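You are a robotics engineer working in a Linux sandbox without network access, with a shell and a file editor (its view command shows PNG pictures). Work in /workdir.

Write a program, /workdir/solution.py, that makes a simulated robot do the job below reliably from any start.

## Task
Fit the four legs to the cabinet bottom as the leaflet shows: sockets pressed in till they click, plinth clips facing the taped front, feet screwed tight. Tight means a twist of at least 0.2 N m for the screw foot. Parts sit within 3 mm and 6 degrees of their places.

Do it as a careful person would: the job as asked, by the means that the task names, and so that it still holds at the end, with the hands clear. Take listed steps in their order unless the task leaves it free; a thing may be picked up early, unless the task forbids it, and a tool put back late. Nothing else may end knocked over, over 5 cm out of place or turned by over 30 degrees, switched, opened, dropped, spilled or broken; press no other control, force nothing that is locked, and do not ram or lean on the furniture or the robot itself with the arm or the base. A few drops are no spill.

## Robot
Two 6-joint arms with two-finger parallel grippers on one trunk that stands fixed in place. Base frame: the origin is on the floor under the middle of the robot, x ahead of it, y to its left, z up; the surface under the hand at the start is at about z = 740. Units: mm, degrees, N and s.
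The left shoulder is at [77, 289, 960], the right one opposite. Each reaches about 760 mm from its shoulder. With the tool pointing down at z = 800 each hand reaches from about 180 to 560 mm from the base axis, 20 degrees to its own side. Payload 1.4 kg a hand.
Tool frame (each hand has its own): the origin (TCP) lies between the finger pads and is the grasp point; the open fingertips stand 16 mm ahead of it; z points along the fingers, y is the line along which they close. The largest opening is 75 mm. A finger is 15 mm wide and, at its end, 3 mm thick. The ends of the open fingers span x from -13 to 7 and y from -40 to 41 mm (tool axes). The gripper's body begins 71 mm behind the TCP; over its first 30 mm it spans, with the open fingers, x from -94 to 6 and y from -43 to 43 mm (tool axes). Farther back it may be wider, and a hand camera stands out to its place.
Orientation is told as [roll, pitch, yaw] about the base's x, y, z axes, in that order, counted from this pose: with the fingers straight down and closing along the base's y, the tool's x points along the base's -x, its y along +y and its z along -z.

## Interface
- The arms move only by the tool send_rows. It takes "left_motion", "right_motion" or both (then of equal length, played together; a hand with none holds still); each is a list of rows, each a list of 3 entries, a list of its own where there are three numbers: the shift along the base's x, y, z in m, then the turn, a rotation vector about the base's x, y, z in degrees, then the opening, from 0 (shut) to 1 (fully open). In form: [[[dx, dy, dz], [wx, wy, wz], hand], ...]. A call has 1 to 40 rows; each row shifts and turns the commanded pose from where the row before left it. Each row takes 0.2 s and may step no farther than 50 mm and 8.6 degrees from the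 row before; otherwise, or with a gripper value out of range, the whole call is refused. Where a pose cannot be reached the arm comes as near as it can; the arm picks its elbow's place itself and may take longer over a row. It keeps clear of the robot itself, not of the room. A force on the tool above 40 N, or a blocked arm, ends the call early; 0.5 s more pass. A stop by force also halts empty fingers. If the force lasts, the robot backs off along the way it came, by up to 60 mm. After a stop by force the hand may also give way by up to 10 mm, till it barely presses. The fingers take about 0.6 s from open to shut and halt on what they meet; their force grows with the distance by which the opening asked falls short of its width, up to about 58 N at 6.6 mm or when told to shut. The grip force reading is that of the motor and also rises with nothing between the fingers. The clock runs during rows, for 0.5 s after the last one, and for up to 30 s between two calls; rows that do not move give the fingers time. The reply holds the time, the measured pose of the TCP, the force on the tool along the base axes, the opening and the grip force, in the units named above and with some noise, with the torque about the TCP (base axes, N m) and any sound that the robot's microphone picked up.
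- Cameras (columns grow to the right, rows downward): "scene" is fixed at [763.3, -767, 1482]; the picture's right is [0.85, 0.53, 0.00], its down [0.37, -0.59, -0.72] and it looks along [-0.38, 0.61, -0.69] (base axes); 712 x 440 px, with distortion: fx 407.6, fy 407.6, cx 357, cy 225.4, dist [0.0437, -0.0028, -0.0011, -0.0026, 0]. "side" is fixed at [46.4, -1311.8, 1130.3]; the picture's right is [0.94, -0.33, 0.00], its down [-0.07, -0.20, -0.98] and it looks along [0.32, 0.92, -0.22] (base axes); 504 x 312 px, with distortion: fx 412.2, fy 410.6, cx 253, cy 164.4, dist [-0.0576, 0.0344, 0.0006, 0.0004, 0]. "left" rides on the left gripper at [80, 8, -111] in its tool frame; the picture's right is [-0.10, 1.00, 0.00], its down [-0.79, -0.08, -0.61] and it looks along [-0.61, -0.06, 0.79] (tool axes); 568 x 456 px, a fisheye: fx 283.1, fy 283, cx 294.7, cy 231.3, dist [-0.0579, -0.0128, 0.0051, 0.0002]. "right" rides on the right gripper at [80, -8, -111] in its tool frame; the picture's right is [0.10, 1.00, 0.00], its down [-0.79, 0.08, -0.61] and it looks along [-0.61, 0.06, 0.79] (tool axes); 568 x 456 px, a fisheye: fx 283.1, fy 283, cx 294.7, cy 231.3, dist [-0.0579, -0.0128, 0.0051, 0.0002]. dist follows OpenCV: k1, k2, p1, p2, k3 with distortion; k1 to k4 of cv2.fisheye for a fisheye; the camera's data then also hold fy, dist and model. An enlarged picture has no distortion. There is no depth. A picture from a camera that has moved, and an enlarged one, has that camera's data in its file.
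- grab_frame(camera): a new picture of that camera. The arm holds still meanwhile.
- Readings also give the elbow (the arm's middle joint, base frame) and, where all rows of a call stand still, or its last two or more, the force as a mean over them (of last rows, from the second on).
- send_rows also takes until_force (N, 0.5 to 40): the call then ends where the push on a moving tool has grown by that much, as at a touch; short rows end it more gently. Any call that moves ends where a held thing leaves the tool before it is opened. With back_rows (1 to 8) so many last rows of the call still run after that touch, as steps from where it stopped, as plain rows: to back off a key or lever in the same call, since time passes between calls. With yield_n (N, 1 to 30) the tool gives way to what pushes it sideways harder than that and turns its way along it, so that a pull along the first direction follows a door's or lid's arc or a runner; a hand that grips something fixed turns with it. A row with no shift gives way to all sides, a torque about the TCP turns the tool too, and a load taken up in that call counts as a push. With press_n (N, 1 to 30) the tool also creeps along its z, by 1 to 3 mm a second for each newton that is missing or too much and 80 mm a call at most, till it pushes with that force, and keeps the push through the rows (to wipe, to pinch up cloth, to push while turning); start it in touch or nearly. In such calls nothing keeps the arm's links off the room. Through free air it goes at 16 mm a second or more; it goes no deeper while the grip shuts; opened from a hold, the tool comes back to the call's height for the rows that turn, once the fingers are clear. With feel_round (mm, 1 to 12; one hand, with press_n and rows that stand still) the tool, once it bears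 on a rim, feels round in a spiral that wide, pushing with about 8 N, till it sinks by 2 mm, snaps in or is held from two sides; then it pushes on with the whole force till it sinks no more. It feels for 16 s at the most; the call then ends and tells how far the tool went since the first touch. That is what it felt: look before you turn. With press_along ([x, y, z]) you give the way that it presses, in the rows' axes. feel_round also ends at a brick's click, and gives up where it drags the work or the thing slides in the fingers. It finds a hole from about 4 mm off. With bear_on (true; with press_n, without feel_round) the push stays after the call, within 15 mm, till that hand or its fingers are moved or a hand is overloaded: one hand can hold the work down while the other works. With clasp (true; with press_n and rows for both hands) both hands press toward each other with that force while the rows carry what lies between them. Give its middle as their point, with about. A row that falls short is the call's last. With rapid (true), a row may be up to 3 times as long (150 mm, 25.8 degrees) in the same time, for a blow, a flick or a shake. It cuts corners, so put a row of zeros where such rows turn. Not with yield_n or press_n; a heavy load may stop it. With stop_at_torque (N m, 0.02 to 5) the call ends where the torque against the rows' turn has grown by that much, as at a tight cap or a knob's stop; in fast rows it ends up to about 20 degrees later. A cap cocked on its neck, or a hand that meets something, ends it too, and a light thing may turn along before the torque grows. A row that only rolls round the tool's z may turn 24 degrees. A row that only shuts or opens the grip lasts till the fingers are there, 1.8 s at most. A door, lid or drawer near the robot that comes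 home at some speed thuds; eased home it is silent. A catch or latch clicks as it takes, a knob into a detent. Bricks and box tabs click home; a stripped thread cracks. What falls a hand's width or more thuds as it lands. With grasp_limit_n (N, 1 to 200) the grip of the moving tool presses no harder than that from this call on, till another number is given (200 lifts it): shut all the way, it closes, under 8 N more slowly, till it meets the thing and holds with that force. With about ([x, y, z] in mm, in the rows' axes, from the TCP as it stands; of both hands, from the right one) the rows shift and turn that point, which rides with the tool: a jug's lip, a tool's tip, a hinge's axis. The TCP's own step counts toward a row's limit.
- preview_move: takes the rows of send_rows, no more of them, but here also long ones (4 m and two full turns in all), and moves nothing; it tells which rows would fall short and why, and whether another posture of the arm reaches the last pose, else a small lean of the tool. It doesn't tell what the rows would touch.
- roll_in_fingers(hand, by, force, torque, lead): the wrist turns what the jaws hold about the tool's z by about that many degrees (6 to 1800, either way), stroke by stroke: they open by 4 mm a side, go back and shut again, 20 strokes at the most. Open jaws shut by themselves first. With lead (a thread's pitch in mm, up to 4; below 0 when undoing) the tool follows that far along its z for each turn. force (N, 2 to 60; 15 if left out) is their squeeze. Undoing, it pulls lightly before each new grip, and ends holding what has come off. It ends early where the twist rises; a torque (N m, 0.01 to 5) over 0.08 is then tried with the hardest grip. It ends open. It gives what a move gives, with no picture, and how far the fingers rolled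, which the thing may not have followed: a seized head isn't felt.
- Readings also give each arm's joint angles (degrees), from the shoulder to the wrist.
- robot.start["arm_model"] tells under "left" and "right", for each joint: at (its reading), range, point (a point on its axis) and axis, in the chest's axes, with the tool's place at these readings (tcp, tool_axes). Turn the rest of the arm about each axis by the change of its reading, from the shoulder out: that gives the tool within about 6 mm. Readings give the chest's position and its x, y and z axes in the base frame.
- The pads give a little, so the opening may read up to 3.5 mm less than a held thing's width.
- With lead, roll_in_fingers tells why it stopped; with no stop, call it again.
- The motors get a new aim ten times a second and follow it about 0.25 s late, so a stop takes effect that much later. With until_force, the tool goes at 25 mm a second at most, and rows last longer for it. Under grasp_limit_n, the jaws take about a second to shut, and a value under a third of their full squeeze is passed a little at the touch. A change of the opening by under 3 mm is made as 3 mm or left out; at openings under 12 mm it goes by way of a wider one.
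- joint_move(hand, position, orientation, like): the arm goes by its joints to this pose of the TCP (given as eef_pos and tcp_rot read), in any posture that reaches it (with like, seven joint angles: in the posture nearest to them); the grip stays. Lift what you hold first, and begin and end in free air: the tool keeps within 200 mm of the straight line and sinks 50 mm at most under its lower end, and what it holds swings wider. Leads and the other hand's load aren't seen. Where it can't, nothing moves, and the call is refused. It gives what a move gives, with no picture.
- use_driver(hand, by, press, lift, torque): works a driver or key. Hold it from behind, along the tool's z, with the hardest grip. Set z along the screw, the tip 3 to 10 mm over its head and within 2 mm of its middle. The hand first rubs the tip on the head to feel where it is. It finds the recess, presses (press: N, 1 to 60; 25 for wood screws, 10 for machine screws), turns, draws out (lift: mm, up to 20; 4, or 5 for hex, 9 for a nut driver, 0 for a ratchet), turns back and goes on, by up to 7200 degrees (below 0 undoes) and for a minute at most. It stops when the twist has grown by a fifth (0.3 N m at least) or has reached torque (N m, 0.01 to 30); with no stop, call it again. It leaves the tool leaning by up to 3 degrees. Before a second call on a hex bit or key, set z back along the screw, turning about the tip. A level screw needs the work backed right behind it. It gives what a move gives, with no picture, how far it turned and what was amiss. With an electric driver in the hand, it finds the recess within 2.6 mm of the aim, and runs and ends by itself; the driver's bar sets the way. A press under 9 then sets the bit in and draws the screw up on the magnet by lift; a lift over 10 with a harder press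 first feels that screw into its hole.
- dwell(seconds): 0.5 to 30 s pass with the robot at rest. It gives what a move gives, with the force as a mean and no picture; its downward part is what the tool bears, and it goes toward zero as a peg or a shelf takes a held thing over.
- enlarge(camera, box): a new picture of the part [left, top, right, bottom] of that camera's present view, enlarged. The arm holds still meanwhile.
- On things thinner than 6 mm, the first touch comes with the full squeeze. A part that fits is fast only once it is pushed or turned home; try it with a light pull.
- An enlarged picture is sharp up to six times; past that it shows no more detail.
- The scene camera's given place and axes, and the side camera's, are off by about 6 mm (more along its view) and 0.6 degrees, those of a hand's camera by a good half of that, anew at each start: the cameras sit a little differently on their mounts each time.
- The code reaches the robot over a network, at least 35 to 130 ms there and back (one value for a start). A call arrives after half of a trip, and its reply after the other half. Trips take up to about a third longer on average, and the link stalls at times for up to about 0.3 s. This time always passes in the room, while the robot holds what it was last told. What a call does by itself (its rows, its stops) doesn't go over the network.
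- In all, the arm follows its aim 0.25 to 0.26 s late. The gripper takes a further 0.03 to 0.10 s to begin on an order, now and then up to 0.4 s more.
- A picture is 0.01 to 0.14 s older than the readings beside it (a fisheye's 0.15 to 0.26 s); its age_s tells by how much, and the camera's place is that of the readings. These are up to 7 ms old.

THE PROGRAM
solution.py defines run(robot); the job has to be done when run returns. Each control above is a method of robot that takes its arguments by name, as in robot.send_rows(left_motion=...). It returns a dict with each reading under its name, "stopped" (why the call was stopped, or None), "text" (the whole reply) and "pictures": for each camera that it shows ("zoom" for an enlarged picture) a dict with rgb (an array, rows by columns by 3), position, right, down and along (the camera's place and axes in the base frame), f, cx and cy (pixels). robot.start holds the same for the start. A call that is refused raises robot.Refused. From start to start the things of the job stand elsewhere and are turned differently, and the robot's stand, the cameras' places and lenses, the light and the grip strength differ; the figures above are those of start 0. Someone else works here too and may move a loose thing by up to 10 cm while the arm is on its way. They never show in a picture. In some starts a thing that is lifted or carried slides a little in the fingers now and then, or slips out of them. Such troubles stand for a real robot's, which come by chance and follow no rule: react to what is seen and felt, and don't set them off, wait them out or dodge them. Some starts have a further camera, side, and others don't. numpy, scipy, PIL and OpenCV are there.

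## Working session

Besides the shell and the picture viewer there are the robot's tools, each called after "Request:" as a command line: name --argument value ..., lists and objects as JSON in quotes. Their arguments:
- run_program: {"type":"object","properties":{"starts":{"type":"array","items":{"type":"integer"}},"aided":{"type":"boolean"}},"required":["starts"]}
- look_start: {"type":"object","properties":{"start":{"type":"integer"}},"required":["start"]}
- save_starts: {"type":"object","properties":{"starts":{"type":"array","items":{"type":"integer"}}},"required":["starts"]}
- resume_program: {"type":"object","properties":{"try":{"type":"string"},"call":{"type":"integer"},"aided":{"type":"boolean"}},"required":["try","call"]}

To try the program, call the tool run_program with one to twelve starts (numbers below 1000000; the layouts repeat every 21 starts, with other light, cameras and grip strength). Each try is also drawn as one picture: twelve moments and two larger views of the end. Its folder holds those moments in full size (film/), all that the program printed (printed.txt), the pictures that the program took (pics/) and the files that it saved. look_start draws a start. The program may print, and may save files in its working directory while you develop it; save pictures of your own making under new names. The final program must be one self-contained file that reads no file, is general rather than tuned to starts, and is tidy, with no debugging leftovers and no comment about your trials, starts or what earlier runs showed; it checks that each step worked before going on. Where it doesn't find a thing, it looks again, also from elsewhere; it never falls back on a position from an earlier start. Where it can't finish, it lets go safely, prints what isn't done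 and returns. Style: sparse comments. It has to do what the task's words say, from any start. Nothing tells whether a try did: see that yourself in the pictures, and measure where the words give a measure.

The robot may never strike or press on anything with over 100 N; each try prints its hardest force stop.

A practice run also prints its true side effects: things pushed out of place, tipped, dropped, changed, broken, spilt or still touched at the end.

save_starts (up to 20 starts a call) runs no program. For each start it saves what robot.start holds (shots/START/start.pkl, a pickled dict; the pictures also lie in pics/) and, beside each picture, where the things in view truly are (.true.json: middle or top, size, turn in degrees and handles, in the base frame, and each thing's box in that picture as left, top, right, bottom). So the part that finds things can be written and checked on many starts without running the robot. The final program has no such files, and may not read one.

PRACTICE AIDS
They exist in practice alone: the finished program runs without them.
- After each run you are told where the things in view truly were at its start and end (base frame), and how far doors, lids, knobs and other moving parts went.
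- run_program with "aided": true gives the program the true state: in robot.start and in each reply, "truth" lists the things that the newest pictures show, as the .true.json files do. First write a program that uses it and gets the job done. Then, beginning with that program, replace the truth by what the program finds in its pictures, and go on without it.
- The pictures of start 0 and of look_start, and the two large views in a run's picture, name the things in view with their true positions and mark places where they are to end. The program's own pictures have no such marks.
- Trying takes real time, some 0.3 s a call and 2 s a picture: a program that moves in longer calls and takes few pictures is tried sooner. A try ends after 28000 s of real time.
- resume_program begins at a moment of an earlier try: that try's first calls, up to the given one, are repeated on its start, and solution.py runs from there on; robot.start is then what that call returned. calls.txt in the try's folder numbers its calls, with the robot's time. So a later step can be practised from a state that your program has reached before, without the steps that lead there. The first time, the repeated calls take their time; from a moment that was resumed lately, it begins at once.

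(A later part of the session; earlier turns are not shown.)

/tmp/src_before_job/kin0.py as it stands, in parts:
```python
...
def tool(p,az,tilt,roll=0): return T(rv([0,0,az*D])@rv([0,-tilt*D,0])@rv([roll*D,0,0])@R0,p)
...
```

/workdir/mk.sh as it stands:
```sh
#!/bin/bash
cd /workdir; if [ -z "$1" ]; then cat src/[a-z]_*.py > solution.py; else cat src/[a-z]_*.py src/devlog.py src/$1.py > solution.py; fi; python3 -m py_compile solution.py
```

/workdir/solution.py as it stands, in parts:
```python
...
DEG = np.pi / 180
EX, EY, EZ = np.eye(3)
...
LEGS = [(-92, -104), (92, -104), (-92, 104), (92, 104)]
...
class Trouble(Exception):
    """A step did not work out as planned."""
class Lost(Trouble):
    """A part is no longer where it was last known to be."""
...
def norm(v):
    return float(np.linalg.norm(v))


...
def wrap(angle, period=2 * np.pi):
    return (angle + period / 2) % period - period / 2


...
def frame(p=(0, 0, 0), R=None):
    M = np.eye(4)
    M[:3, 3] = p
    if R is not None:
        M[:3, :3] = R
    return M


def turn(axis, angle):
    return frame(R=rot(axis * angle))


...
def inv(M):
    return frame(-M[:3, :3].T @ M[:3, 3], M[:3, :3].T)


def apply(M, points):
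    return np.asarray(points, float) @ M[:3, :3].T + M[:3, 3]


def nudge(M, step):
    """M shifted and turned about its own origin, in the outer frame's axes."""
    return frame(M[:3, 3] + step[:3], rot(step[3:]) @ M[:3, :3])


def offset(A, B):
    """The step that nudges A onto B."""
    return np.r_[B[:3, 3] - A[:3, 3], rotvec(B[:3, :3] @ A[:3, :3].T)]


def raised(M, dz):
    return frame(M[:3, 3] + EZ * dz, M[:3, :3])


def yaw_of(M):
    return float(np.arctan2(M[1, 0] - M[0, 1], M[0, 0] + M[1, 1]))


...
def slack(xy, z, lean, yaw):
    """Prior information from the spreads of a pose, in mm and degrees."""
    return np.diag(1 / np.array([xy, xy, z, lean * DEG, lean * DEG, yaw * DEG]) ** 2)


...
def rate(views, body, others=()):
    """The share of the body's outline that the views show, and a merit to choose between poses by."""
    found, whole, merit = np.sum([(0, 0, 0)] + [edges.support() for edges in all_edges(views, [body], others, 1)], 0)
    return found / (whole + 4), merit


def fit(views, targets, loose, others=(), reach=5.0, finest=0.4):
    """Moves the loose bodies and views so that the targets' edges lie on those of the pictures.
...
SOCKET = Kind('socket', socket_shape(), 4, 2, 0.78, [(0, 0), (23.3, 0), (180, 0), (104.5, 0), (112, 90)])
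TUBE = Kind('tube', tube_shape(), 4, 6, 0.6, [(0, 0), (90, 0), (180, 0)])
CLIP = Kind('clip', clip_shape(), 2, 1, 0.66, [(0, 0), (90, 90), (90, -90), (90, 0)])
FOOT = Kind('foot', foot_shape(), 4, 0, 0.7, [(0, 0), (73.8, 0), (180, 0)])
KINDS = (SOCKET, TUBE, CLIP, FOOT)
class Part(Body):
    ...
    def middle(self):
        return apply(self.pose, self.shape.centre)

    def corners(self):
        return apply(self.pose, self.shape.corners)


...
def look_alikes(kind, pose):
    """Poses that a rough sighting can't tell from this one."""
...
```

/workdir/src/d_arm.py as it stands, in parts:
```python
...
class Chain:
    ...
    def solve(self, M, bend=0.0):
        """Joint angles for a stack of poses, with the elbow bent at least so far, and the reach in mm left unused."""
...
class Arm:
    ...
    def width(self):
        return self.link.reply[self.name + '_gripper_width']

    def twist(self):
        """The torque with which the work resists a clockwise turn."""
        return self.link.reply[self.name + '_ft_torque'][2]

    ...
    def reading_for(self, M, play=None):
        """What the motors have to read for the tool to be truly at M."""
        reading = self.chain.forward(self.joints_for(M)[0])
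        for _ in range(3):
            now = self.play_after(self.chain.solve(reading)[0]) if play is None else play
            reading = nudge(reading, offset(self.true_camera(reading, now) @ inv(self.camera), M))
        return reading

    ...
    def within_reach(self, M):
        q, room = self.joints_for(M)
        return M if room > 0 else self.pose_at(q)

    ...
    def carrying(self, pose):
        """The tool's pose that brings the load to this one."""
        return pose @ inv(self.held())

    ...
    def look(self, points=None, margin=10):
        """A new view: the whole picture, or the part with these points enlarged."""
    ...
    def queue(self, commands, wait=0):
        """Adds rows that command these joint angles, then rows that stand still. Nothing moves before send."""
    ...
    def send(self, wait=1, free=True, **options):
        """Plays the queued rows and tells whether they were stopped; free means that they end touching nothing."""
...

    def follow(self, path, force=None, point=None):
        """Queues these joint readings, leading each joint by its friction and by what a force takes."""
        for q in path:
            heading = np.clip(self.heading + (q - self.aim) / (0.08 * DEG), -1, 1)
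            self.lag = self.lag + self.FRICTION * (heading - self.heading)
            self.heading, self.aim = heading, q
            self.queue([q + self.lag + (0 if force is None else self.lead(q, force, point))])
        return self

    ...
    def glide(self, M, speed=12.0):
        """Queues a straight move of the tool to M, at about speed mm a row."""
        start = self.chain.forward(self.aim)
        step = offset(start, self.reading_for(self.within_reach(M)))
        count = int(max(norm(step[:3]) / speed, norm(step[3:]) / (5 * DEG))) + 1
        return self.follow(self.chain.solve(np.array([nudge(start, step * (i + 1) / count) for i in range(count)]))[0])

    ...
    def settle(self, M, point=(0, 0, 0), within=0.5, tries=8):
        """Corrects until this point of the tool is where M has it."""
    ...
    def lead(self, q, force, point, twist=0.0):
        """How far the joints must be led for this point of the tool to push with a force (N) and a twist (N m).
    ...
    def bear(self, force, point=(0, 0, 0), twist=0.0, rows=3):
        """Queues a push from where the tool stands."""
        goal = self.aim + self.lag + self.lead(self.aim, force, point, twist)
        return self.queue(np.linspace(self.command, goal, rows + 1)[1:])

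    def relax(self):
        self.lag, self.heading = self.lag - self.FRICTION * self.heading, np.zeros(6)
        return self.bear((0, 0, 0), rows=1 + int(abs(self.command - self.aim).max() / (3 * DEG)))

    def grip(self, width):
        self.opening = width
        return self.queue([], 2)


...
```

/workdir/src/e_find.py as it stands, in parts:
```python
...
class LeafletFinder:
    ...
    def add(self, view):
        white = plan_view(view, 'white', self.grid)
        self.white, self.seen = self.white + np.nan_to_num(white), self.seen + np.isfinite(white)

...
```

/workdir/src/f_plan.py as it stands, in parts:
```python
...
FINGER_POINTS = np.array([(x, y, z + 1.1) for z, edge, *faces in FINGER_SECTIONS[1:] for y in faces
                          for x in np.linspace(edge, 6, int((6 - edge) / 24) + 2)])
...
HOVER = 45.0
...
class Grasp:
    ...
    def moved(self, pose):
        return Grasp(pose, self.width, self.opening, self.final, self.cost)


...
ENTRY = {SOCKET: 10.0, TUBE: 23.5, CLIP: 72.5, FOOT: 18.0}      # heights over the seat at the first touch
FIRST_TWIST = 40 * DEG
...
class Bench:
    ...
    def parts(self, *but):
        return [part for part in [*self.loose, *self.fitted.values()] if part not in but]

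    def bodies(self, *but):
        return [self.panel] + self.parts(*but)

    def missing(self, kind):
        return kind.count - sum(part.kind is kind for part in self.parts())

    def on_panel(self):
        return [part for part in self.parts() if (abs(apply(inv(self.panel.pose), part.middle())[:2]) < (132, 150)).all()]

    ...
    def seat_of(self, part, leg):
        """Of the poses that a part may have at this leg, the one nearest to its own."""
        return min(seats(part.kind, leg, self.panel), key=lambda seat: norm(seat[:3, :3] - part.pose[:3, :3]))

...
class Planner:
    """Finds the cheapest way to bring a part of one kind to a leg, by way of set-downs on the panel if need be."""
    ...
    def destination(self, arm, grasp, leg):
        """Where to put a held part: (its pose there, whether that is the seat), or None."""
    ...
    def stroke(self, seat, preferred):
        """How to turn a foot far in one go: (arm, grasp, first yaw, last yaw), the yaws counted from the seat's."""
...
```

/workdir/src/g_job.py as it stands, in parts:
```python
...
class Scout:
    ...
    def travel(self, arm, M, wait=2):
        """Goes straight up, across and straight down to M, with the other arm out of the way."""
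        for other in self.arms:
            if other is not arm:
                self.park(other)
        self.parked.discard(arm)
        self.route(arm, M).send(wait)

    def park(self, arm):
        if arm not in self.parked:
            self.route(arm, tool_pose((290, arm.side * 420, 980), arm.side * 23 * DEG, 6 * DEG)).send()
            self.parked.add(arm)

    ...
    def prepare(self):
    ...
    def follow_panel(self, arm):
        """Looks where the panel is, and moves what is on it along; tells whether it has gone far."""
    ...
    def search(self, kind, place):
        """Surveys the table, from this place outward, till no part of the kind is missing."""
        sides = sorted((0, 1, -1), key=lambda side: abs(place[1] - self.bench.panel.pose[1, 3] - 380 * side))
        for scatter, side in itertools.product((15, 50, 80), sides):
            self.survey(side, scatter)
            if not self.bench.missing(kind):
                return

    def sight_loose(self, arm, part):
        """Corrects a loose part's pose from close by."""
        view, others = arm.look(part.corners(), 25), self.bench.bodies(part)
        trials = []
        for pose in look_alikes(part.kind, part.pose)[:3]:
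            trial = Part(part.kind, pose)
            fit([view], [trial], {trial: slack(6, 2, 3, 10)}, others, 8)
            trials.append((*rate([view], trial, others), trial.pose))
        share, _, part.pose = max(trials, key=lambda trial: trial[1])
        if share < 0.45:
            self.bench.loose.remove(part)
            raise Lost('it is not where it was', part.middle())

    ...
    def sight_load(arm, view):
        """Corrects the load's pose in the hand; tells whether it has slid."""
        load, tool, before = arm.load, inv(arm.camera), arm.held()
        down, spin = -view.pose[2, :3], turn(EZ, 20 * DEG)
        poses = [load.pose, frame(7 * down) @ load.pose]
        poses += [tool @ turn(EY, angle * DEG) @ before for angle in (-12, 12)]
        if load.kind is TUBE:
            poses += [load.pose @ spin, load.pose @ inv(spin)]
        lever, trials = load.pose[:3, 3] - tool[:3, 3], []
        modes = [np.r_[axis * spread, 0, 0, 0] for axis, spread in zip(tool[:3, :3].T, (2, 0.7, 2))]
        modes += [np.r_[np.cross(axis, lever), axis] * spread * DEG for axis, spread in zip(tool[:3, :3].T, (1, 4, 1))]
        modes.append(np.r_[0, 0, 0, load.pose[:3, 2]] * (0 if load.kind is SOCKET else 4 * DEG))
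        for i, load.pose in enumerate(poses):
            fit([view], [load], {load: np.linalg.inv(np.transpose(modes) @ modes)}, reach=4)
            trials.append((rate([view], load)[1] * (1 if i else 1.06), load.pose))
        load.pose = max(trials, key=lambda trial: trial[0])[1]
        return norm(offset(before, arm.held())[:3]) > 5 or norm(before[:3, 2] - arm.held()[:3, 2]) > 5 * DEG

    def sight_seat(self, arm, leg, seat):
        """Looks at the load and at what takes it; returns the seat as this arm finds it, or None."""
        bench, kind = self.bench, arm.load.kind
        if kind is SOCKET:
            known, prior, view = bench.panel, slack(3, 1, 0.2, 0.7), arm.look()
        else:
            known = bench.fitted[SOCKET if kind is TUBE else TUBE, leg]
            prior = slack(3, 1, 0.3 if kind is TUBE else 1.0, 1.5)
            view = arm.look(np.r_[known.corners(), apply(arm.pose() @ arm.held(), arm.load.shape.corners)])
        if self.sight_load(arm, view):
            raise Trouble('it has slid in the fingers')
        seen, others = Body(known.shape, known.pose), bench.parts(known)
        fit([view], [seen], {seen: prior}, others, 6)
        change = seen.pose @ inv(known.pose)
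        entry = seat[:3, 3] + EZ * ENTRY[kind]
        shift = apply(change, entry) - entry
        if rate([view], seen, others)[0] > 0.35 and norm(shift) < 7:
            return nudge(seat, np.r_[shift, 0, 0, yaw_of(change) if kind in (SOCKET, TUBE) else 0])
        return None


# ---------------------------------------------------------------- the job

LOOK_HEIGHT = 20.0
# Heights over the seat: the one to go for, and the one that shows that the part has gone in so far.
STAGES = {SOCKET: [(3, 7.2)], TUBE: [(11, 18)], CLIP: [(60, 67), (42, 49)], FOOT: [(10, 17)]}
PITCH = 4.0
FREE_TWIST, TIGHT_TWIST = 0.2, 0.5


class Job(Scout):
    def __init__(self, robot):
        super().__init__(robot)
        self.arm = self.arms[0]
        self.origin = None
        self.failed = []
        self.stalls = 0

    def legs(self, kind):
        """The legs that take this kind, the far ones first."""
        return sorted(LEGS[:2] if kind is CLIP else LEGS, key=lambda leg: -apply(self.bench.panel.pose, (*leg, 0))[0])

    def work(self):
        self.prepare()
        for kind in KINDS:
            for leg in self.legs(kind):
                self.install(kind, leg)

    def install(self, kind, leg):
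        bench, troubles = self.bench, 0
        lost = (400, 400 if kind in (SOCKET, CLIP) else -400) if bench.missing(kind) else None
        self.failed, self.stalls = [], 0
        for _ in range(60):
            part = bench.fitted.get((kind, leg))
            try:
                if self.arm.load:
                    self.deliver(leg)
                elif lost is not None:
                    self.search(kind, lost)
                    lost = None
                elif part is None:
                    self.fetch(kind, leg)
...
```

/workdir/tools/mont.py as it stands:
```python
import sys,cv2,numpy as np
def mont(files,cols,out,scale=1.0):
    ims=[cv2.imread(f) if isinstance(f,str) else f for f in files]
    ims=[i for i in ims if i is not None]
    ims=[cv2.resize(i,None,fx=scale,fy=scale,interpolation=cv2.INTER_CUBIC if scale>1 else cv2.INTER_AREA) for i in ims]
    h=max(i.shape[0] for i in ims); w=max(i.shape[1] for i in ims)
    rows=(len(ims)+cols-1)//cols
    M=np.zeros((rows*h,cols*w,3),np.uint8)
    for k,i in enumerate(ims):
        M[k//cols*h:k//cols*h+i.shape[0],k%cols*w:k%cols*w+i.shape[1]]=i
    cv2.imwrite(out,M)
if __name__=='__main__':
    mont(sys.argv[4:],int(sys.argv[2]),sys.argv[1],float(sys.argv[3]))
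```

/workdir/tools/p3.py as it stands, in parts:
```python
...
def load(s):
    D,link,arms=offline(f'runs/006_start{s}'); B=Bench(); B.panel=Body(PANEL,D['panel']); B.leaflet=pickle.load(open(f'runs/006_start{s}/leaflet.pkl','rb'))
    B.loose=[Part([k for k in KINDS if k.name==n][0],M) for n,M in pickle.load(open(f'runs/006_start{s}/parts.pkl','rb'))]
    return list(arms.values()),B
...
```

```bash
cd /workdir && ls runs | tr '\n' ' ' | cut -c1-1500; echo; ls runs/015*/ runs/015*/pics | head -60; cat $(ls runs/015*/pics/*zoom*.json | head -1); echo; cat tools/dev.py; cat tools/p3.py | head -40
```

```text
002_start0 003_start0 004_start0 004_start10 005_start0 006_start0 006_start1 006_start11 006_start13 006_start14 006_start17 006_start18 006_start19 006_start4 006_start5 006_start7 006_start8 007_start0 008_start0 009_start0 010_start0 011_start0 012_start0 013_start0 014_start0 015_start0 

runs/015_start0/:
calls.txt
dev.txt
film
film.png
log.pkl
pics
printed.txt
solution.py

runs/015_start0/pics:
392_right.json
392_right.png
403_right.json
403_right.png
421_right.json
421_right.png
425_right.json
425_right.png

import sys,glob,json,pickle,time
sys.path.insert(0,'/workdir/tools')
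from mont import mont
for _f in sorted(glob.glob('/workdir/src/[a-z]_*.py')): exec(compile(open(_f).read(),_f,'exec'))
np.set_printoptions(precision=2,suppress=True,linewidth=200)
def loadpic(f):
    p=json.load(open(f[:-4]+'.json')); p['rgb']=cv2.imread(f)[:,:,::-1].copy(); return p
def overlay(view,bodies,others=(),scale=1,gamma=0.7,crop=None):
    im=(255*(view.raw[:,:,::-1]/255.)**gamma).astype(np.uint8)
    im=cv2.resize(im,None,fx=scale,fy=scale,interpolation=cv2.INTER_CUBIC); alluv=[]
    for b in bodies:
        e=Edges(view,b,[o for o in list(bodies)+list(others) if o not in view.riders],1)
        if e.count:
            alluv.append(e.uv)
            for u,o in zip(e.uv,e.outer):
                x,y=np.rint((u+.5)*scale-.5).astype(int); im[max(y,0):y+2,max(x,0):x+2]=(0,255,0) if o else (255,0,255)
    if crop and alluv:
        u=np.vstack(alluv)*scale; c=(u.min(0)+u.max(0))/2; r=max((u.max(0)-u.min(0)).max()*.6,30)
        im=cv2.warpAffine(im,np.array([[crop/2/r,0,crop/2-c[0]*crop/2/r],[0,crop/2/r,crop/2-c[1]*crop/2/r]]),(crop,crop),flags=cv2.INTER_LINEAR)
    return im
def truth(s):
    th={}
    for f in glob.glob(f'/workdir/shots/{s%21}/pics/*.true.json'):
        for t in json.load(open(f))['things']: th[(t['name'],tuple(t['centre']))]=t
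    return list(th.values())
class Fake:
    def __init__(self,start): self.start=start
def offline(run):
    D=pickle.load(open(run+'/log.pkl','rb')); D.update(pickle.load(open(run+'/cal.pkl','rb'))); link=Link(Fake(D['start'])); arms={h:Arm(link,h) for h in HANDS}
    for h,a in arms.items():
        for k,v in D['arms'][h].items(): setattr(a,k,v)
    return D,link,arms
def thick(t,arm,w=75):
    p=dict(rgb=t['raw'],f=t['focal'][0],fy=t['focal'][1],cx=t['centre'][0],cy=t['centre'][1],model=t['model'],dist=t['dist'])
    back=inv(arm.camera)
    v=View(p,t['pose'],arm.gain,[Body(FINGERS[s],back@frame((0,s*w/2,0))) for s in(-1,1)]+[Body(PALM,back)]); v.reading,v.play=t['reading'],t['play']; return v
def truepanel(s):
    t=[t for t in truth(s) if 'panel' in t['name']][0]; return level(*t['centre'][:2],758,t['turn']*DEG if 'turn' in t else t['yaw']*DEG)
t0=__import__('time').time()
exec(open('/workdir/tools/dev.py').read())
def desc(arm,M):
    z=M[:3,2]; q,room=arm.joints_for(M); return '%s t%.0f r%.0f'%(arm.name[0],np.sign(-M[2,0] or 1)*np.arccos(-z[2])/DEG,room)
def load(s):
    D,link,arms=offline(f'runs/006_start{s}'); B=Bench(); B.panel=Body(PANEL,D['panel']); B.leaflet=pickle.load(open(f'runs/006_start{s}/leaflet.pkl','rb'))
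    B.loose=[Part([k for k in KINDS if k.name==n][0],M) for n,M in pickle.load(open(f'runs/006_start{s}/parts.pkl','rb'))]
    return list(arms.values()),B
if __name__=='__main__':
  for s in map(int,sys.argv[1:]):
    arms,B=load(s); panel=B.panel; t0=time.time(); out=[]; steps=0
    for kind in KINDS:
        legs=sorted(LEGS[:2] if kind is CLIP else LEGS,key=lambda l:-apply(panel.pose,(*l,0))[0]); line=[]
        while legs:
            P=Planner(arms,B,kind); cand=[p for p in B.loose if p.kind is kind]; leg=legs.pop(0)
            W=[P.ways(p,leg) for p in cand]; j=np.argmin([w[0][0] if w else 200 for w in W])
            part=cand[j]; ways=W[j]; txt='(%d,%d,%d°)'%(*part.middle()[:2],lean_of(part.pose)/DEG)
            B.loose.remove(part); n=0
            for n in range(5):
                if not ways: txt+=' NONE'; break
                c,arm,g=ways[0]; P=Planner(arms,B,kind); d=P.destination(arm,g,leg); steps+=1
                if d is None: txt+=' NODEST'; break
                txt+=' [%s > %s%s%s]'%(desc(arm,part.pose@g.pose),desc(arm,d[0]@g.pose)[2:],'' if d[1] else ' %d°'%(lean_of(d[0])/DEG),' w%d'%g.width if g.cost>1 else ''); part.pose=d[0]
                if d[1]: break
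                ways=P.ways(part,leg)
            part.pose=seats(kind,leg,panel)[0]; B.fitted[kind,leg]=part
            if n or 'NO' in txt or ' w' in txt: line.append(txt)
        if line: out.append('  '+kind.name+' '+'; '.join(line))
    print(s,'panel',panel.pose[:2,3].round(),'%.0f'%(yaw_of(panel.pose)/DEG),'steps',steps,'%.0fs'%(time.time()-t0)); print('\n'.join(out))ls: cannot access 'runs/015*/pics/*zoom*.json': No such file or directory
```

```bash
cd /workdir && cat src/e9.py; python3 - <<'E'
import pickle,json,glob
D=pickle.load(open('runs/006_start0/cal.pkl','rb')); print(D.keys(), D['arms']['left'].keys(), D['start'].keys())
P=pickle.load(open('runs/006_start0/parts.pkl','rb')); print(type(P), P[0])
L=pickle.load(open(glob.glob('runs/015*/log.pkl')[0],'rb'))['log']
print(L[3][0],L[3][2].keys()); print(L[3][2]['text'])
print(open('shots/0/pics/000_scene.true.json').read()[:1500])
E
```

```text
SOCKET, TUBE, CLIP, FOOT = socket_shape(), tube_shape(), clip_shape(), foot_shape()
def run(robot):
    link, arms, panel = devboot(robot, 0); a = arms['right']
    D = pickle.load(open('/workdir/runs/012_start0/log.pkl', 'rb'))
    a.opening = 0
    a.command = a.q; a.lag = a.FRICTION * 0
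    tube = D['tube']; load = a.camera @ D['load']; c = tube[:3, 3]
    G = tool_pose((0, 0, 43), 0, 25 * DEG) @ frame((3, 0, 0))
    def at(h, hd): return level(c[0], c[1], c[2] + h, hd) @ inv(level(0, 0, 0, -3 * DEG) ) @ inv(load) if 0 else level(c[0], c[1], c[2] + h, hd + 3 * DEG) @ inv(load)
    say([(hd, int(a.joints_for(at(85, hd * DEG))[1])) for hd in range(-60, 180, 15)])
    point = load[:3, 3]
    def now():
        L = a.pose() @ load; return L[2, 3] - c[2], yaw_of(L) - 3 * DEG, (L[:2, 3] - c[:2])
    def mean(): return np.array(link.reply.get('right_mean force', a.force()))
    def arc(h, h1, hd0, hd1, F, step=8, **kw):
        n = int(abs(hd1 - hd0) / (step * DEG)) + 1
        qs = [a.chain.solve(a.reading_for(at(h + (h1 - h) * (i + 1) / n, hd0 + (hd1 - hd0) * (i + 1) / n)))[0] for i in range(n)]
        cmds, before = [], a.q
        for q in qs:
            heading = np.clip(a.heading + (q - before) / (0.08 * DEG), -1, 1)
            a.lag = a.FRICTION * heading; a.heading, before = heading, q
            M, P, A = a.chain.forward(q, True); J = np.c_[np.cross(A, apply(M, point) - P), A].T
            cmds.append(q + a.lag + J.T @ np.r_[0, 0, -F / 1000, 0, 0, 0] / a.STIFFNESS)
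        return a.drive(cmds, 2, **kw)
    def st(tag, r):
        h2, hd2, xy2 = now()
        say(tag, 't%.1f' % link.reply['t'], 'h %.1f' % h2, 'hd %.1f' % (hd2 / DEG), 'cmd %.1f' % (offset(a.chain.forward(a.q), a.chain.forward(a.command))[5] / DEG), xy2, 'F', mean(), 'T', a.torque(), 'w', a.width(), link.reply['right_grip_force'], extra(r))
    def pan():
        P = Body(PANEL, panel.pose); v = a.look(); sh, _ = fit([v], [P], {P: slack(5, 1, .2, 3)}, reach=8); say('panel', sh[P], show(offset(panel.pose, P.pose)))
    pan(); h, hd, xy = now()
    r = arc(h, h - .5, hd, 30 * DEG, 3, step=4, stop_at_torque=0.15); st('stop', r)
    for top in (0.42, 0.55, 0.7):
        for k in range(14):
            h1, hd, xy = now(); lead = offset(a.chain.forward(a.q), a.chain.forward(a.command))[5]
            r = arc(h, h, hd + lead, hd + lead - 2 * DEG, 3, step=1); st('step', r)
            if a.torque()[2] > top: break
        pan()
        r = a.bear((0, 0, 0), point); st('relax', r)
        if top == 0.42:
            for k in range(8):
                h1, hd, xy = now(); lead = offset(a.chain.forward(a.q), a.chain.forward(a.command))[5]
                r = arc(h, h, hd + lead, hd + lead + 4 * DEG, 0, step=1); st('undo', r)
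            h1, hd, xy = now(); r = arc(h, h, hd, 20 * DEG, 3, step=2, stop_at_torque=0.3); st('stop', r)
    a.grip(75); a.glide(raised(a.pose(), 80))
    save()
dict_keys(['arms', 'panel', 'start']) dict_keys(['errors', 'gain', 'camera', 'sights']) dict_keys(['stopped', 'text', 't', 'left_eef_pos', 'left_tcp_rot', 'left_ft_force', 'left_ft_torque', 'left_gripper_width', 'left_grip_force', 'left_joint angles', 'left_elbow', 'right_eef_pos', 'right_tcp_rot', 'right_ft_force', 'right_ft_torque', 'right_gripper_width', 'right_grip_force', 'right_joint angles', 'right_elbow', 'chest position', 'chest axes', 'pictures', 'arm_model'])
<class 'list'> ('clip', array([[ 9.80324493e-02,  9.95048459e-01, -1.63768955e-02,
         3.86463424e+02],
       [-9.95183207e-01,  9.80217346e-02, -1.45761977e-03,
         3.77633067e+02],
       [ 1.54889394e-04,  1.64409054e-02,  9.99864827e-01,
         7.49784772e+02],
       [ 0.00000000e+00,  0.00000000e+00,  0.00000000e+00,
         1.00000000e+00]]))
send_rows dict_keys(['stopped', 'text', 't', 'left_eef_pos', 'left_tcp_rot', 'left_ft_force', 'left_mean force', 'left_ft_torque', 'left_gripper_width', 'left_grip_force', 'left_joint angles', 'left_elbow', 'right_eef_pos', 'right_tcp_rot', 'right_ft_force', 'right_mean force', 'right_ft_torque', 'right_gripper_width', 'right_grip_force', 'right_joint angles', 'right_elbow', "right joints allow a turn about the tool's z of", 'chest position', 'chest axes', 'stops so far'])
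t: 614.3
left_eef_pos: [263.4, 387.8, 982.8]
left_tcp_rot: [2.9, -3.8, 23.6]
left_ft_force: [0.7, -0.6, 0.4]
left_mean force: [0.52, 0.31, 0.43]
left_ft_torque: [-0.03, -0.01, 0.0]
left_gripper_width: 60.1
left_grip_force: 0.0
left_joint angles: [-21.5, -4.9, 0.0, 108.1, 73.1, 93.0, 2.1]
left_elbow: [58.0, 299.1, 1223.1]
right_eef_pos: [365.3, 117.4, 869.6]
right_tcp_rot: [0.2, -27.3, 60.4]
right_ft_force: [0.7, -0.4, 3.3]
right_mean force: [-0.35, -1.55, 2.66]
right_ft_torque: [0.01, 0.01, 0.29]
right_gripper_width: 53.7
right_grip_force: 57.2
right_joint angles: [53.2, 42.8, 0.0, 72.5, 37.5, 86.6, -6.4]
right_elbow: [178.9, -140.0, 1154.1]
right joints allow a turn about the tool's z of: [120.0, -110.0]
chest position: [-0.1, -0.0, 960.0]
chest axes: [[1.0, 0.0, 0.0], [0.0, 1.0, 0.0], [0.0, 0.0, 1.0]]
stops so far: 1
{"time_s": 0.0, "things": [{"name": "bottom panel", "centre": [453.0, 1.0, 749.0], "size": [264.0, 300.0, 18.0], "yaw": 175.0, "tilt": 0, "foot_top_z": [740.0, 758.0], "box": [339, 163, 481, 268]}, {"name": "leg tube", "centre": [432.0, -347.0, 797.0], "size": [32.0, 32.0, 96.0], "yaw": -41.0, "tilt": 0, "foot_top_z": [749.0, 845.0], "box": [323, 261, 339, 298]}, {"name": "leg tube", "centre": [278.0, -217.0, 788.0], "size": [32.0, 32.0, 96.0], "yaw": -80.0, "tilt": 0, "foot_top_z": [740.0, 836.0], "box": [303, 203, 317, 239]}, {"name": "leg tube", "centre": [639.0, -334.0, 756.0], "size": [32.0, 32.0, 96.0], "yaw": -91.0, "tilt": 90, "foot_top_z": [738.0, 774.0], "box": [395, 315, 443, 349]}, {"name": "leg tube", "centre": [651.0, -264.0, 756.0], "size": [32.0, 32.0, 96.0], "yaw": 79.0, "tilt": 90, "foot_top_z": [734.0, 777.0], "box": [417, 292, 462, 329]}, {"name": "plinth clip", "centre": [359.0, 352.0, 759.0], "size": [44.0, 52.0, 20.0], "yaw": -81.0,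 "tilt": 0, "foot_top_z": [749.0, 769.0], "box": [424, 130, 442, 143]}, {"name": "plinth clip", "centre": [373.0, 258.0, 759.0], "size": [44.0, 52.0, 20.0], "yaw": -81.0, "tilt": 0, "foot_top_z": [749.0, 769.0], "box": [415, 144, 434, 159]}, {"name": "leg socket", "centre": [549.0, 382.0, 770.0], "size": [52.0, 66.0, 38.0], "yaw": -81.0, "tilt": 0, "foot_top_z": [751.0, 788.0], "box": [481, 138, 505, 155]}, {"name": "leg socket", "centre": [564.0, 288.0, 770.0], "size": [52.0, 66.0, 38.0], "yaw": -81.0, "tilt": 0, "foot_top_z
```

```bash
cd /workdir && f=$(ls runs/01[0-4]*/pics/*zoom*.json runs/00*/pics/*zoom*.json 2>/dev/null| head -1); echo $f; cat $f; echo; python3 -c "
import cv2;print(cv2.imread('${f%.json}.png').shape)"; grep -h enlarge runs/01*/calls.txt | head -5; cat runs/015_start0/pics/392_right.json; echo; grep -l "snap" runs/*/dev.txt; grep -h "snap" runs/*/dev.txt | head -3 | cut -c1-400; grep -h "stop " runs/015*/dev.txt | cut -c1-400
```

```text
runs/002_start0/pics/001_zoom.json
{"position": [763.3, -767.0, 1482.0], "right": [0.8503, 0.5264, 0.0], "down": [0.3655, -0.5904, -0.7196], "along": [-0.3788, 0.6119, -0.6944], "f": 823.6, "cx": -15.7, "cy": 231.8, "age_s": 0.037}
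(443, 712, 3)
75 153.7 s enlarge
82 168.1 s enlarge
103 196.8 s enlarge
107 202.0 s enlarge
111 211.7 s enlarge
{"position": [415.5, 2.1, 930.9], "right": [-0.9201, -0.385, -0.0714], "down": [-0.2214, 0.3609, 0.9059], "along": [-0.3231, 0.8494, -0.4173], "f": 283.1, "cx": 294.7, "cy": 231.3, "fy": 283.0, "dist": [-0.0579, -0.0128, 0.0051, 0.0002], "model": "fisheye", "age_s": 0.202}
runs/010_start0/dev.txt
F16 t189.8 [ 1.97  0.64 -0.53 -0.08  0.   -0.17] F [ 0.73  0.3  18.54] w 37.1 heard: snap
F20 t247.8 [ 3.25 -2.61 -3.67 -0.64 -0.67 -0.3 ] F [-1.68  2.04 22.26] w 50.7 heard: snap
stop t611.2 h 55.4 hd 55.3 cmd 0.0 [-0.07 -0.63] F [-0.3 -0.6  0.9] T [0.01 0.01 0.05] w 53.7 58.0 stops so far: 1 | stopped in row 14 (right hand): the torque grew by the amount asked; the commanded pose is now the measured one
stop t646.8 h 55.5 hd 47.9 cmd 0.0 [-0.24 -0.17] F [-0.6 -0.7  0.8] T [0.05 0.01 0.18] w 53.7 58.0 stops so far: 1 | stopped in row 14 (right hand): the torque grew by the amount asked; the commanded pose is now the measured one
```

```bash
cd /workdir && python3 - <<'E'
import pickle,glob
for r in sorted(glob.glob('runs/01[0-5]*/log.pkl')):
    L=pickle.load(open(r,'rb'))['log']
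    seen=set()
    for n,kw,rep,t in L:
        for k in rep:
            if not k.startswith(('left','right','chest','t','stops so')) and rep[k] and (k,str(rep[k])[:30]) not in seen:
                seen.add((k,str(rep[k])[:30])); print(r[5:8],n,k,'=',str(rep[k])[:150])
E
```

```text
010 send_rows heard = snap
010 send_rows stopped = stopped in row 5 (left hand): the arm was blocked (hand on something outside); the commanded pose is now the measured one
010 send_rows stopped in row 5 (left hand) = the arm was blocked (hand on something outside); the commanded pose is now the measured one
014 send_rows stopped = stopped in row 22 (right hand): the torque grew by the amount asked; the commanded pose is now the measured one
014 send_rows stopped in row 22 (right hand) = the torque grew by the amount asked; the commanded pose is now the measured one
015 send_rows stopped = stopped in row 14 (right hand): the torque grew by the amount asked; the commanded pose is now the measured one
015 send_rows stopped in row 14 (right hand) = the torque grew by the amount asked; the commanded pose is now the measured one
```

```bash
cd /workdir && for f in $(ls runs/01[0-4]*/pics/*.json | head -400); do grep -L fisheye $f; done | head -3 | while read f; do echo $f; cat $f; echo; python3 -c "
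import cv2;print(cv2.imread('${f%.json}.png').shape)"; done; python3 - <<'E'
import pickle,glob
L=pickle.load(open(glob.glob('/workdir/runs/010*/log.pkl')[0],'rb'))['log']
for n,kw,rep,t in L:
    if n=='enlarge': print(kw, list(rep))
E
```

```text
runs/010_start0/pics/098_zoom.json
{"position": [371.5, 360.2, 940.6], "right": [-0.0094, 0.9994, 0.0322], "down": [0.8131, -0.0111, 0.582], "along": [0.582, 0.0316, -0.8125], "f": 1310.7, "cx": 277.0, "cy": 582.8, "age_s": 0.226}
(568, 568, 3)
runs/010_start0/pics/106_zoom.json
{"position": [395.5, 192.3, 917.3], "right": [0.971, -0.2379, -0.0207], "down": [-0.1821, -0.7937, 0.5804], "along": [-0.1545, -0.5598, -0.8141], "f": 1099.1, "cx": 284.6, "cy": 375.2, "age_s": 0.222}
(568, 568, 3)
runs/010_start0/pics/130_zoom.json
{"position": [391.4, 191.3, 889.7], "right": [0.9726, -0.2321, -0.0076], "down": [-0.1825, -0.7846, 0.5926], "along": [-0.1435, -0.575, -0.8055], "f": 1099.1, "cx": 275.9, "cy": 373.0, "age_s": 0.202}
(568, 568, 3)
{'camera': 'left', 'box': [240, 116, 352, 228]} ['stopped', 'text', '4.63 times; it has an f, cx and cy of its own']
{'camera': 'left', 'box': [226, 142, 363, 278]} ['stopped', 'text', '3.88 times; it has an f, cx and cy of its own']
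{'camera': 'left', 'box': [228, 142, 365, 279]} ['stopped', 'text', '3.88 times; it has an f, cx and cy of its own']
{'camera': 'left', 'box': [242, 112, 352, 222]} ['stopped', 'text', '4.67 times; it has an f, cx and cy of its own']
{'camera': 'left', 'box': [234, 84, 348, 198]} ['stopped', 'text', '4.18 times; it has an f, cx and cy of its own']
{'camera': 'left', 'box': [231, 144, 362, 275]} ['stopped', 'text', '4.08 times; it has an f, cx and cy of its own']
{'camera': 'left', 'box': [231, 143, 362, 274]} ['stopped', 'text', '4.07 times; it has an f, cx and cy of its own']
{'camera': 'left', 'box': [255, 95, 366, 206]} ['stopped', 'text', '4.38 times; it has an f, cx and cy of its own']
```

```bash
cd /workdir && cp -r src /tmp/src_draft1 && python3 - <<'E'
import re
p='src/g_job.py'; s=open(p).read()
def rep(a,b,cnt=1):
    global s
    assert s.count(a)==cnt,(s.count(a),a); s=s.replace(a,b)
rep('''    def sight_loose(self, arm, part):
        """Corrects a loose part's pose from close by."""
        view, others = arm.look(part.corners(), 25), self.bench.bodies(part)
        trials = []
        for pose in look_alikes(part.kind, part.pose)[:3]:''','''    def sight_loose(self, arm, part, doubtful):
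        """Corrects a loose part's pose from close by; a doubtful tube is also tried end for end."""
        view, others = arm.look(part.corners(), 25), self.bench.bodies(part)
        trials = []
        for pose in look_alikes(part.kind, part.pose)[:6 if doubtful else 3]:''')
rep('''        return norm(offset(before, arm.held())[:3]) > 5 or norm(before[:3, 2] - arm.held()[:3, 2]) > 5 * DEG
''','''        change = offset(before, arm.held())
        return norm(change[:3]) > 5 or norm(change[3:]) > 7 * DEG
''')
i=s.index('# ---------------------------------------------------------------- the job')
s=s[:i]+'''# ---------------------------------------------------------------- the job

LOOK_HEIGHT = 20.0
# Heights over the seat: the one to go for, and the one that shows that the part has gone in so far.
STAGES = {SOCKET: [(3, 7.2)], TUBE: [(11, 18)], CLIP: [(60, 67), (42, 49)], FOOT: [(10, 17)]}
PITCH = 4.0 / (2 * np.pi)
TIGHT_TWIST = 0.5


class Job(Scout):
    def __init__(self, robot):
        super().__init__(robot)
        self.arm = self.arms[0]
        self.origin = None
        self.failed = []
        self.stalls = 0

    def legs(self, kind):
        """The legs that take this kind, the far ones first."""
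        return sorted(LEGS[:kind.count], key=lambda leg: -apply(self.bench.panel.pose, (*leg, 0))[0])

    def work(self):
        self.prepare()
        for kind in KINDS:
            if self.bench.missing(kind):
                self.search(kind, self.bench.whereabouts(kind))
            for leg in self.legs(kind):
                self.install(kind, leg)

    def install(self, kind, leg):
        """Goes on step by step, whatever happens on the way, till the part is seen to be home."""
        self.failed, self.stalls, lost, searches = [], 0, None, 0
        for _ in range(45):
            try:
                if self.arm.opening == 0 and not self.arm.load:
                    self.release()
                if lost is not None:
                    searches += 1
                    self.search(kind, lost)
                    lost = None
                if self.advance(kind, leg):
                    return
            except (Trouble, np.linalg.LinAlgError) as trouble:
                print(f'{kind.name} at {leg}: {trouble}.')
                lost = getattr(trouble, 'place', lost)
                if searches > 5:
                    break
        raise Trouble(f'the {kind.name} at {leg} could not be fitted')

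    def advance(self, kind, leg):
        """Takes the step that is due; tells whether the part is home."""
        part = self.bench.fitted.get((kind, leg))
        if part is None:
            if not self.arm.load:
                self.fetch(kind, leg)
            self.deliver(leg)
        elif kind is FOOT and not part.home:
            self.tighten(part, leg)
        elif self.inspect(part, leg):
            return True
        elif kind is not FOOT:
            self.take(part, self.arm.grasp)
            self.push_home(leg, self.bench.seat_of(part, leg))
        return False

    def choose(self, parts, leg):
        """The best (part, arm, grasp); grasps like failed ones are shunned, and loose neighbours ignored if need be."""
        planner, here = Planner(self.arms, self.bench, parts[0].kind), self.arm.pose()

        def extra(arm, tool):
            alike = sum(norm(M[:3, 3] - tool[:3, 3]) < 25 and norm(M[:3, :3] - tool[:3, :3]) < 0.4 for M in self.failed)
            return 4 * alike + (min(0.5, norm(here[:3, :3] - tool[:3, :3])) if arm is self.arm else 1)

        for crowded in (False, True):
            ways = [(cost + extra(arm, part.pose @ grasp.pose), part, arm, grasp) for part in parts for cost, arm, grasp
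                    in planner.ways(part, leg, self.bench.fitted.values() if crowded else self.bench.parts(part))]
            if ways:
                return min(ways, key=lambda way: way[0])[1:]
        self.bench.loose.remove(parts[0])
        raise Lost('none can be reached', parts[0].middle())

    def hover(self, part, grasp):
        """The tool's pose over a grasp, with the fingertips clear of the part."""
        tips = apply(part.pose, grasp.points[:len(FINGER_POINTS)])[:, 2].min()
        return self.arm.within_reach(raised(part.pose @ grasp.pose, max(HOVER, part.corners()[:, 2].max() + 14 - tips)))

    def fetch(self, kind, leg):
        parts = [part for part in self.bench.loose if part.kind is kind]
        if not parts:
            raise Lost('none is in sight', self.bench.whereabouts(kind))
        part, arm, grasp = self.choose(parts, leg)
        for _ in range(4):
            self.arm, arm.opening = arm, grasp.opening
            self.travel(arm, self.hover(part, grasp))
            self.sight_loose(arm, part, bool(self.failed))
            part, arm, grasp = self.choose([part], leg)
            step = offset(self.arm.pose(), part.pose @ grasp.pose)
            if arm is self.arm and norm(step[:2]) < 30 and norm(step[3:]) < 20 * DEG:
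                break
        self.arm = arm
        self.take(part, grasp)
        self.bench.loose.remove(part)
        self.origin = arm.pose(), part.corners()[:, 2].min()
        arm.glide(raised(part.pose @ grasp.pose, 30), 10).send()

    def reach_for(self, part, grasp):
        """Brings the open fingers down beside the part; tells whether they got there."""
        arm, M, above = self.arm, part.pose @ grasp.pose, self.hover(part, grasp)
        arm.grasp, arm.opening = grasp, grasp.opening
        if norm(offset(arm.pose(), above) * (1, 1, 0, 100, 100, 100)) > 6:
            self.travel(arm, above, 1)
        arm.settle(above, within=1.5, tries=2)
        arm.glide(raised(M, 10), 10).glide(M, 5).send(free=False)
        return norm(offset(arm.pose(), M)[:3]) < 6

    def squeeze(self):
        arm = self.arm
        arm.grip(0).send(0, False)
        return -4.5 < arm.width() - arm.grasp.width < 1.5

    def take(self, part, grasp):
        arm = self.arm
        if not (self.reach_for(part, grasp) and self.squeeze()):
            self.failed.append(part.pose @ grasp.pose)
            self.release()
            raise Trouble('the grasp missed')
        held = inv(grasp.pose)
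        held[::2, 3] = (inv(arm.pose()) @ part.pose)[::2, 3]
        arm.load = Part(part.kind, inv(arm.camera) @ held)

    def release(self):
        arm = self.arm
        arm.load = None
        arm.relax().queue([], 1).grip(arm.grasp.opening).glide(raised(arm.pose(), HOVER + 5)).send(2, False)

    def deliver(self, leg):
        arm, kind = self.arm, self.arm.load.kind
        goal = Planner(self.arms, self.bench, kind).destination(arm, arm.grasp.moved(inv(arm.held())), leg)
        if goal is None or self.stalls > 6:
            self.put_back()
            raise Trouble('it has to be taken anew')
        pose, final = goal
        self.travel(arm, arm.carrying(raised(pose, LOOK_HEIGHT + (ENTRY[kind] if final else 5))))
        if final:
            self.insert(leg, pose)
        elif self.sight_load(arm, arm.look(apply(arm.pose() @ arm.held(), arm.load.shape.corners))):
            raise Trouble('it lies differently in the fingers')
        else:
            self.set_down(pose)

    def set_down(self, pose):
        arm, kind = self.arm, self.arm.load.kind
        arm.glide(arm.carrying(raised(pose, 7))).send()
        arm.settle(arm.carrying(raised(pose, 7)), arm.held()[:3, 3], within=2, tries=2)
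        arm.glide(arm.carrying(raised(pose, -3)), 3).send(free=False)
        self.bench.loose.append(Part(kind, pose))
        self.release()

    def put_back(self):
        """Sets the load down where it was taken."""
        arm, (tool, ground) = self.arm, self.origin
        pose = tool @ arm.held()
        pose = raised(pose, ground - apply(pose, arm.load.shape.corners)[:, 2].min())
        self.failed.append(tool)
        self.stalls = 0
        self.travel(arm, arm.carrying(raised(pose, 30)))
        self.set_down(pose)

    def height(self, seat):
        return (self.arm.pose() @ self.arm.held())[2, 3] - seat[2, 3]

    def insert(self, leg, seat):
        """Lines the load up by eye and fits it; each stall shifts the next try a little."""
        arm, kind, stalls = self.arm, self.arm.load.kind, self.stalls
        found = self.sight_seat(arm, leg, seat)
        if found is None and stalls % 2 == 0:
            self.stalls += 1
            self.follow_panel(arm)
            raise Trouble('the seat does not show where it was')
        aside = 1.2 * np.sqrt(max(0, stalls - 1)) * np.array([np.cos(2.4 * stalls), np.sin(2.4 * stalls)])
        spin = (0, 0, 12, -12, 24, -24, 0)[stalls] * DEG if kind is TUBE else 0
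        seat = nudge(seat if found is None else found, np.r_[aside, 0, 0, 0, spin])
        above = arm.carrying(raised(seat, ENTRY[kind] + 4))
        arm.glide(above, 6).send()
        arm.settle(above, arm.held()[:3, 3])
        if not (all(self.sink(seat, goal, limit) for goal, limit in STAGES[kind]) and self.push_home(leg, seat)):
            self.stalls += 1
            arm.relax().glide(arm.carrying(raised(seat, ENTRY[kind] + LOOK_HEIGHT)), 8).send(2)
            raise Trouble('it does not go in')

    def sink(self, seat, goal, limit):
        """Lowers the load toward one height; if it stays over the other, pushes, and then stirs it about."""
        arm = self.arm
        tip, push = arm.held()[:3, 3], 9 if arm.load.kind is SOCKET else 5
        arm.glide(arm.carrying(raised(seat, goal)), 3).send(free=False)
        if self.height(seat) > limit:
            arm.bear((0, 0, -push), tip).send(free=False)
        if self.height(seat) > limit:
            for i in range(30):
                size, angle = 2 + i / 9, i * 36 * DEG
                arm.bear((size * np.cos(angle), size * np.sin(angle), -5), tip, 0.55 * np.sin(angle * 2 / 3), 1)
            arm.bear((0, 0, -push), tip).send(free=False)
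        return self.height(seat) <= limit

    def push_home(self, leg, seat):
        """Takes a part that has entered to its seat and lets go; tells whether it had entered."""
        arm, kind = self.arm, self.arm.load.kind
        tip, part = arm.held()[:3, 3], Part(kind, seat)
        part.pose = self.bench.seat_of(part, leg)
        if kind is SOCKET:
            part.home = self.press_in(seat)
            if not part.home and self.height(seat) > 8 and (kind, leg) not in self.bench.fitted:
                return False
        elif kind is FOOT:
            start = arm.pose() @ arm.held()
            part.pose = raised(part.pose, self.height(seat))
            self.wind([arm.carrying(start @ turn(EZ, -FIRST_TWIST * i / 7)) for i in range(1, 8)], tip, 4).send(free=False)
        else:
            arm.glide(arm.carrying(raised(seat, -2)), 6).send(free=False, until_force=14)
            arm.bear((0, 0, -8 if kind is TUBE else -4), tip).send(free=False)
            part.home = self.height(seat) < 2.5
        self.bench.fitted[kind, leg] = part
        arm.grasp = arm.grasp.moved(inv(arm.held()))
        self.release()
        return True

    def press_in(self, seat):
        """Presses a socket harder and harder; tells whether it has clicked home."""
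        arm, tip = self.arm, self.arm.held()[:3, 3]
        self.link.heard = ''
        for push in (15, 20, 24, 28, 32):
            stopped = arm.bear((0, 0, -push), tip).send(free=False)
            if 'snap' in self.link.heard or 'click' in self.link.heard:
                return True
            if stopped:
                break
        arm.relax().bear((0, 0, -3), tip).send(2, False)
        return self.height(seat) < 1

    def wind(self, poses, point, push, twist=0.0):
        """Queues these poses of the tool, with a downward push and a clockwise twist at this point of it."""
        arm = self.arm
        path = [arm.chain.solve(arm.reading_for(M))[0] for M in poses]
        return arm.follow(path, (0, 0, -push), point, -twist)

    def sight_fitted(self, part, leg):
        """Where a part truly sits on its leg; one that isn't there counts as lost."""
        arm, bench = self.arm, self.bench
        for again in (False, True):
            if again:
                self.follow_panel(arm)
                self.travel(arm, self.hover(part, arm.grasp))
            seen, others = Part(part.kind, part.pose), bench.bodies(part)
            view = arm.look(part.corners(), 20)
            fit([view], [seen], {seen: slack(2, 4, 1.5, 4)}, others, 7)
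            if rate([view], seen, others)[0] > 0.4 and norm(seen.pose[:2, 3] - part.pose[:2, 3]) < 6:
                return seen.pose
        del bench.fitted[part.kind, leg]
        raise Lost('it is not on its leg', part.middle())

    def inspect(self, part, leg):
        part.pose = self.sight_fitted(part, leg)
        seat = self.bench.seat_of(part, leg)
        miss = offset(seat, part.pose)
        part.home &= miss[2] < 3.5 and norm(miss[3:5]) < 4 * DEG and (part.kind is not CLIP or abs(miss[5]) < 3.5 * DEG)
        if part.home:
            part.pose = seat
        return part.home

    def tighten(self, part, leg):
        """Screws a foot down stroke by stroke, slowly near the end, till it is tight."""
        seat = self.bench.seat_of(part, leg)
        self.arm, grasp, first, last = Planner(self.arms, self.bench, FOOT).stroke(seat, self.arm)
        arm, tip = self.arm, inv(grasp.pose)[:3, 3]
        arm.grasp, arm.opening = grasp, grasp.opening
        part.pose = frame(part.pose[:3, 3], seat[:3, :3]) @ turn(EZ, first)
        self.travel(arm, self.hover(part, grasp))
        x, y, z = self.sight_fitted(part, leg)[:3, 3]
        yaw, left = first, (z - seat[2, 3]) / PITCH

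        def at(angle, to_go):
            return frame((x, y, seat[2, 3] + PITCH * max(0, to_go)), seat[:3, :3]) @ turn(EZ, angle) @ grasp.pose

        def turned(meant):
            return meant / 2 + wrap(yaw - meant / 2 - yaw_of(inv(seat) @ arm.pose() @ inv(grasp.pose)))

        part.pose = at(yaw, left) @ inv(grasp.pose)
        there, creeping = self.reach_for(part, grasp), 0
        for _ in range(120):
            if not there or arm.opening and not self.squeeze() or left < -3 * np.pi:
                self.release()
                raise Trouble('the foot does not turn with the fingers')
            if creeping:
                axis = arm.pose() @ frame(tip)
                self.wind([nudge(axis, np.r_[np.zeros(5), -0.5 * DEG]) @ frame(-tip)], tip, 3, TIGHT_TWIST).send(2, False)
                gone = turned(0)
                part.home = gone < 0.4 * DEG and arm.twist() > 0.7 * TIGHT_TWIST
                creeping = creeping - 1 if arm.twist() < 0.4 * TIGHT_TWIST else 3
            else:
                near = left < 210 * DEG
                span, pace = (yaw - last, 3 * DEG) if near else (min(yaw - last, left - 190 * DEG), 8 * DEG)
                self.wind([at(yaw - step, left - step) for step in np.r_[pace / 2:span:pace, span]], tip, 3)
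                creeping = 3 * arm.send(free=False, stop_at_torque=0.15 if near else 0.3)
                gone = turned(span)
            yaw, left = yaw - gone, left - gone
            part.pose = at(yaw, left) @ inv(grasp.pose)
            if part.home:
                break
            if yaw < last + 2 * DEG:
                back = np.linspace(yaw, first, int((first - yaw) / (8.2 * DEG)) + 2)[1:]
                arm.relax().grip(grasp.width + 12)
                self.wind([at(angle, left) for angle in back], tip, 0).queue([], 2)
                yaw = first
        self.release()

    def clear_away(self):
        if self.arm.load:
            self.put_back()
        elif self.arm.opening == 0:
            self.release()
        for arm in self.arms:
            self.park(arm)

    def report(self):
        done = [key for key, part in self.bench.fitted.items() if part.home]
        undone = [f'{kind.name} at {leg}' for kind in KINDS for leg in LEGS[:kind.count] if (kind, leg) not in done]
        print('Not done: ' + ', '.join(undone) if undone else 'All four legs are fitted.')


def run(robot):
    job = Job(robot)
    for stage in (job.work, job.clear_away):
        try:
            stage()
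        except (Trouble, np.linalg.LinAlgError) as trouble:
            print(f'Giving up: {trouble}.')
    job.report()
'''
rep("raise Trouble('it has slid in the fingers')","raise Trouble('it lies differently in the fingers')")
open(p,'w').write(s)
p='src/d_arm.py'; s=open(p).read()
rep('''    def follow(self, path, force=None, point=None):
        """Queues these joint readings, leading each joint by its friction and by what a force takes."""''','''    def follow(self, path, force=None, point=None, twist=0.0):
        """Queues these joint readings, leading each joint by its friction and by what a force and a twist take."""''')
rep("self.lead(q, force, point))])","self.lead(q, force, point, twist))])")
open(p,'w').write(s)
p='src/f_plan.py'; s=open(p).read()
rep('''    def on_panel(self):''','''    def whereabouts(self, kind):
        """Where a part of this kind is likeliest to lie."""
        return next((part.middle() for part in self.loose if part.kind is kind), self.panel.pose[:3, 3])

    def on_panel(self):''')
open(p,'w').write(s)
E
./mk.sh && wc solution.py; python3 -m pyflakes solution.py 2>&1 | head
```

```text
 2074 12127 98742 solution.py
python3.13: No module named pyflakes
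```

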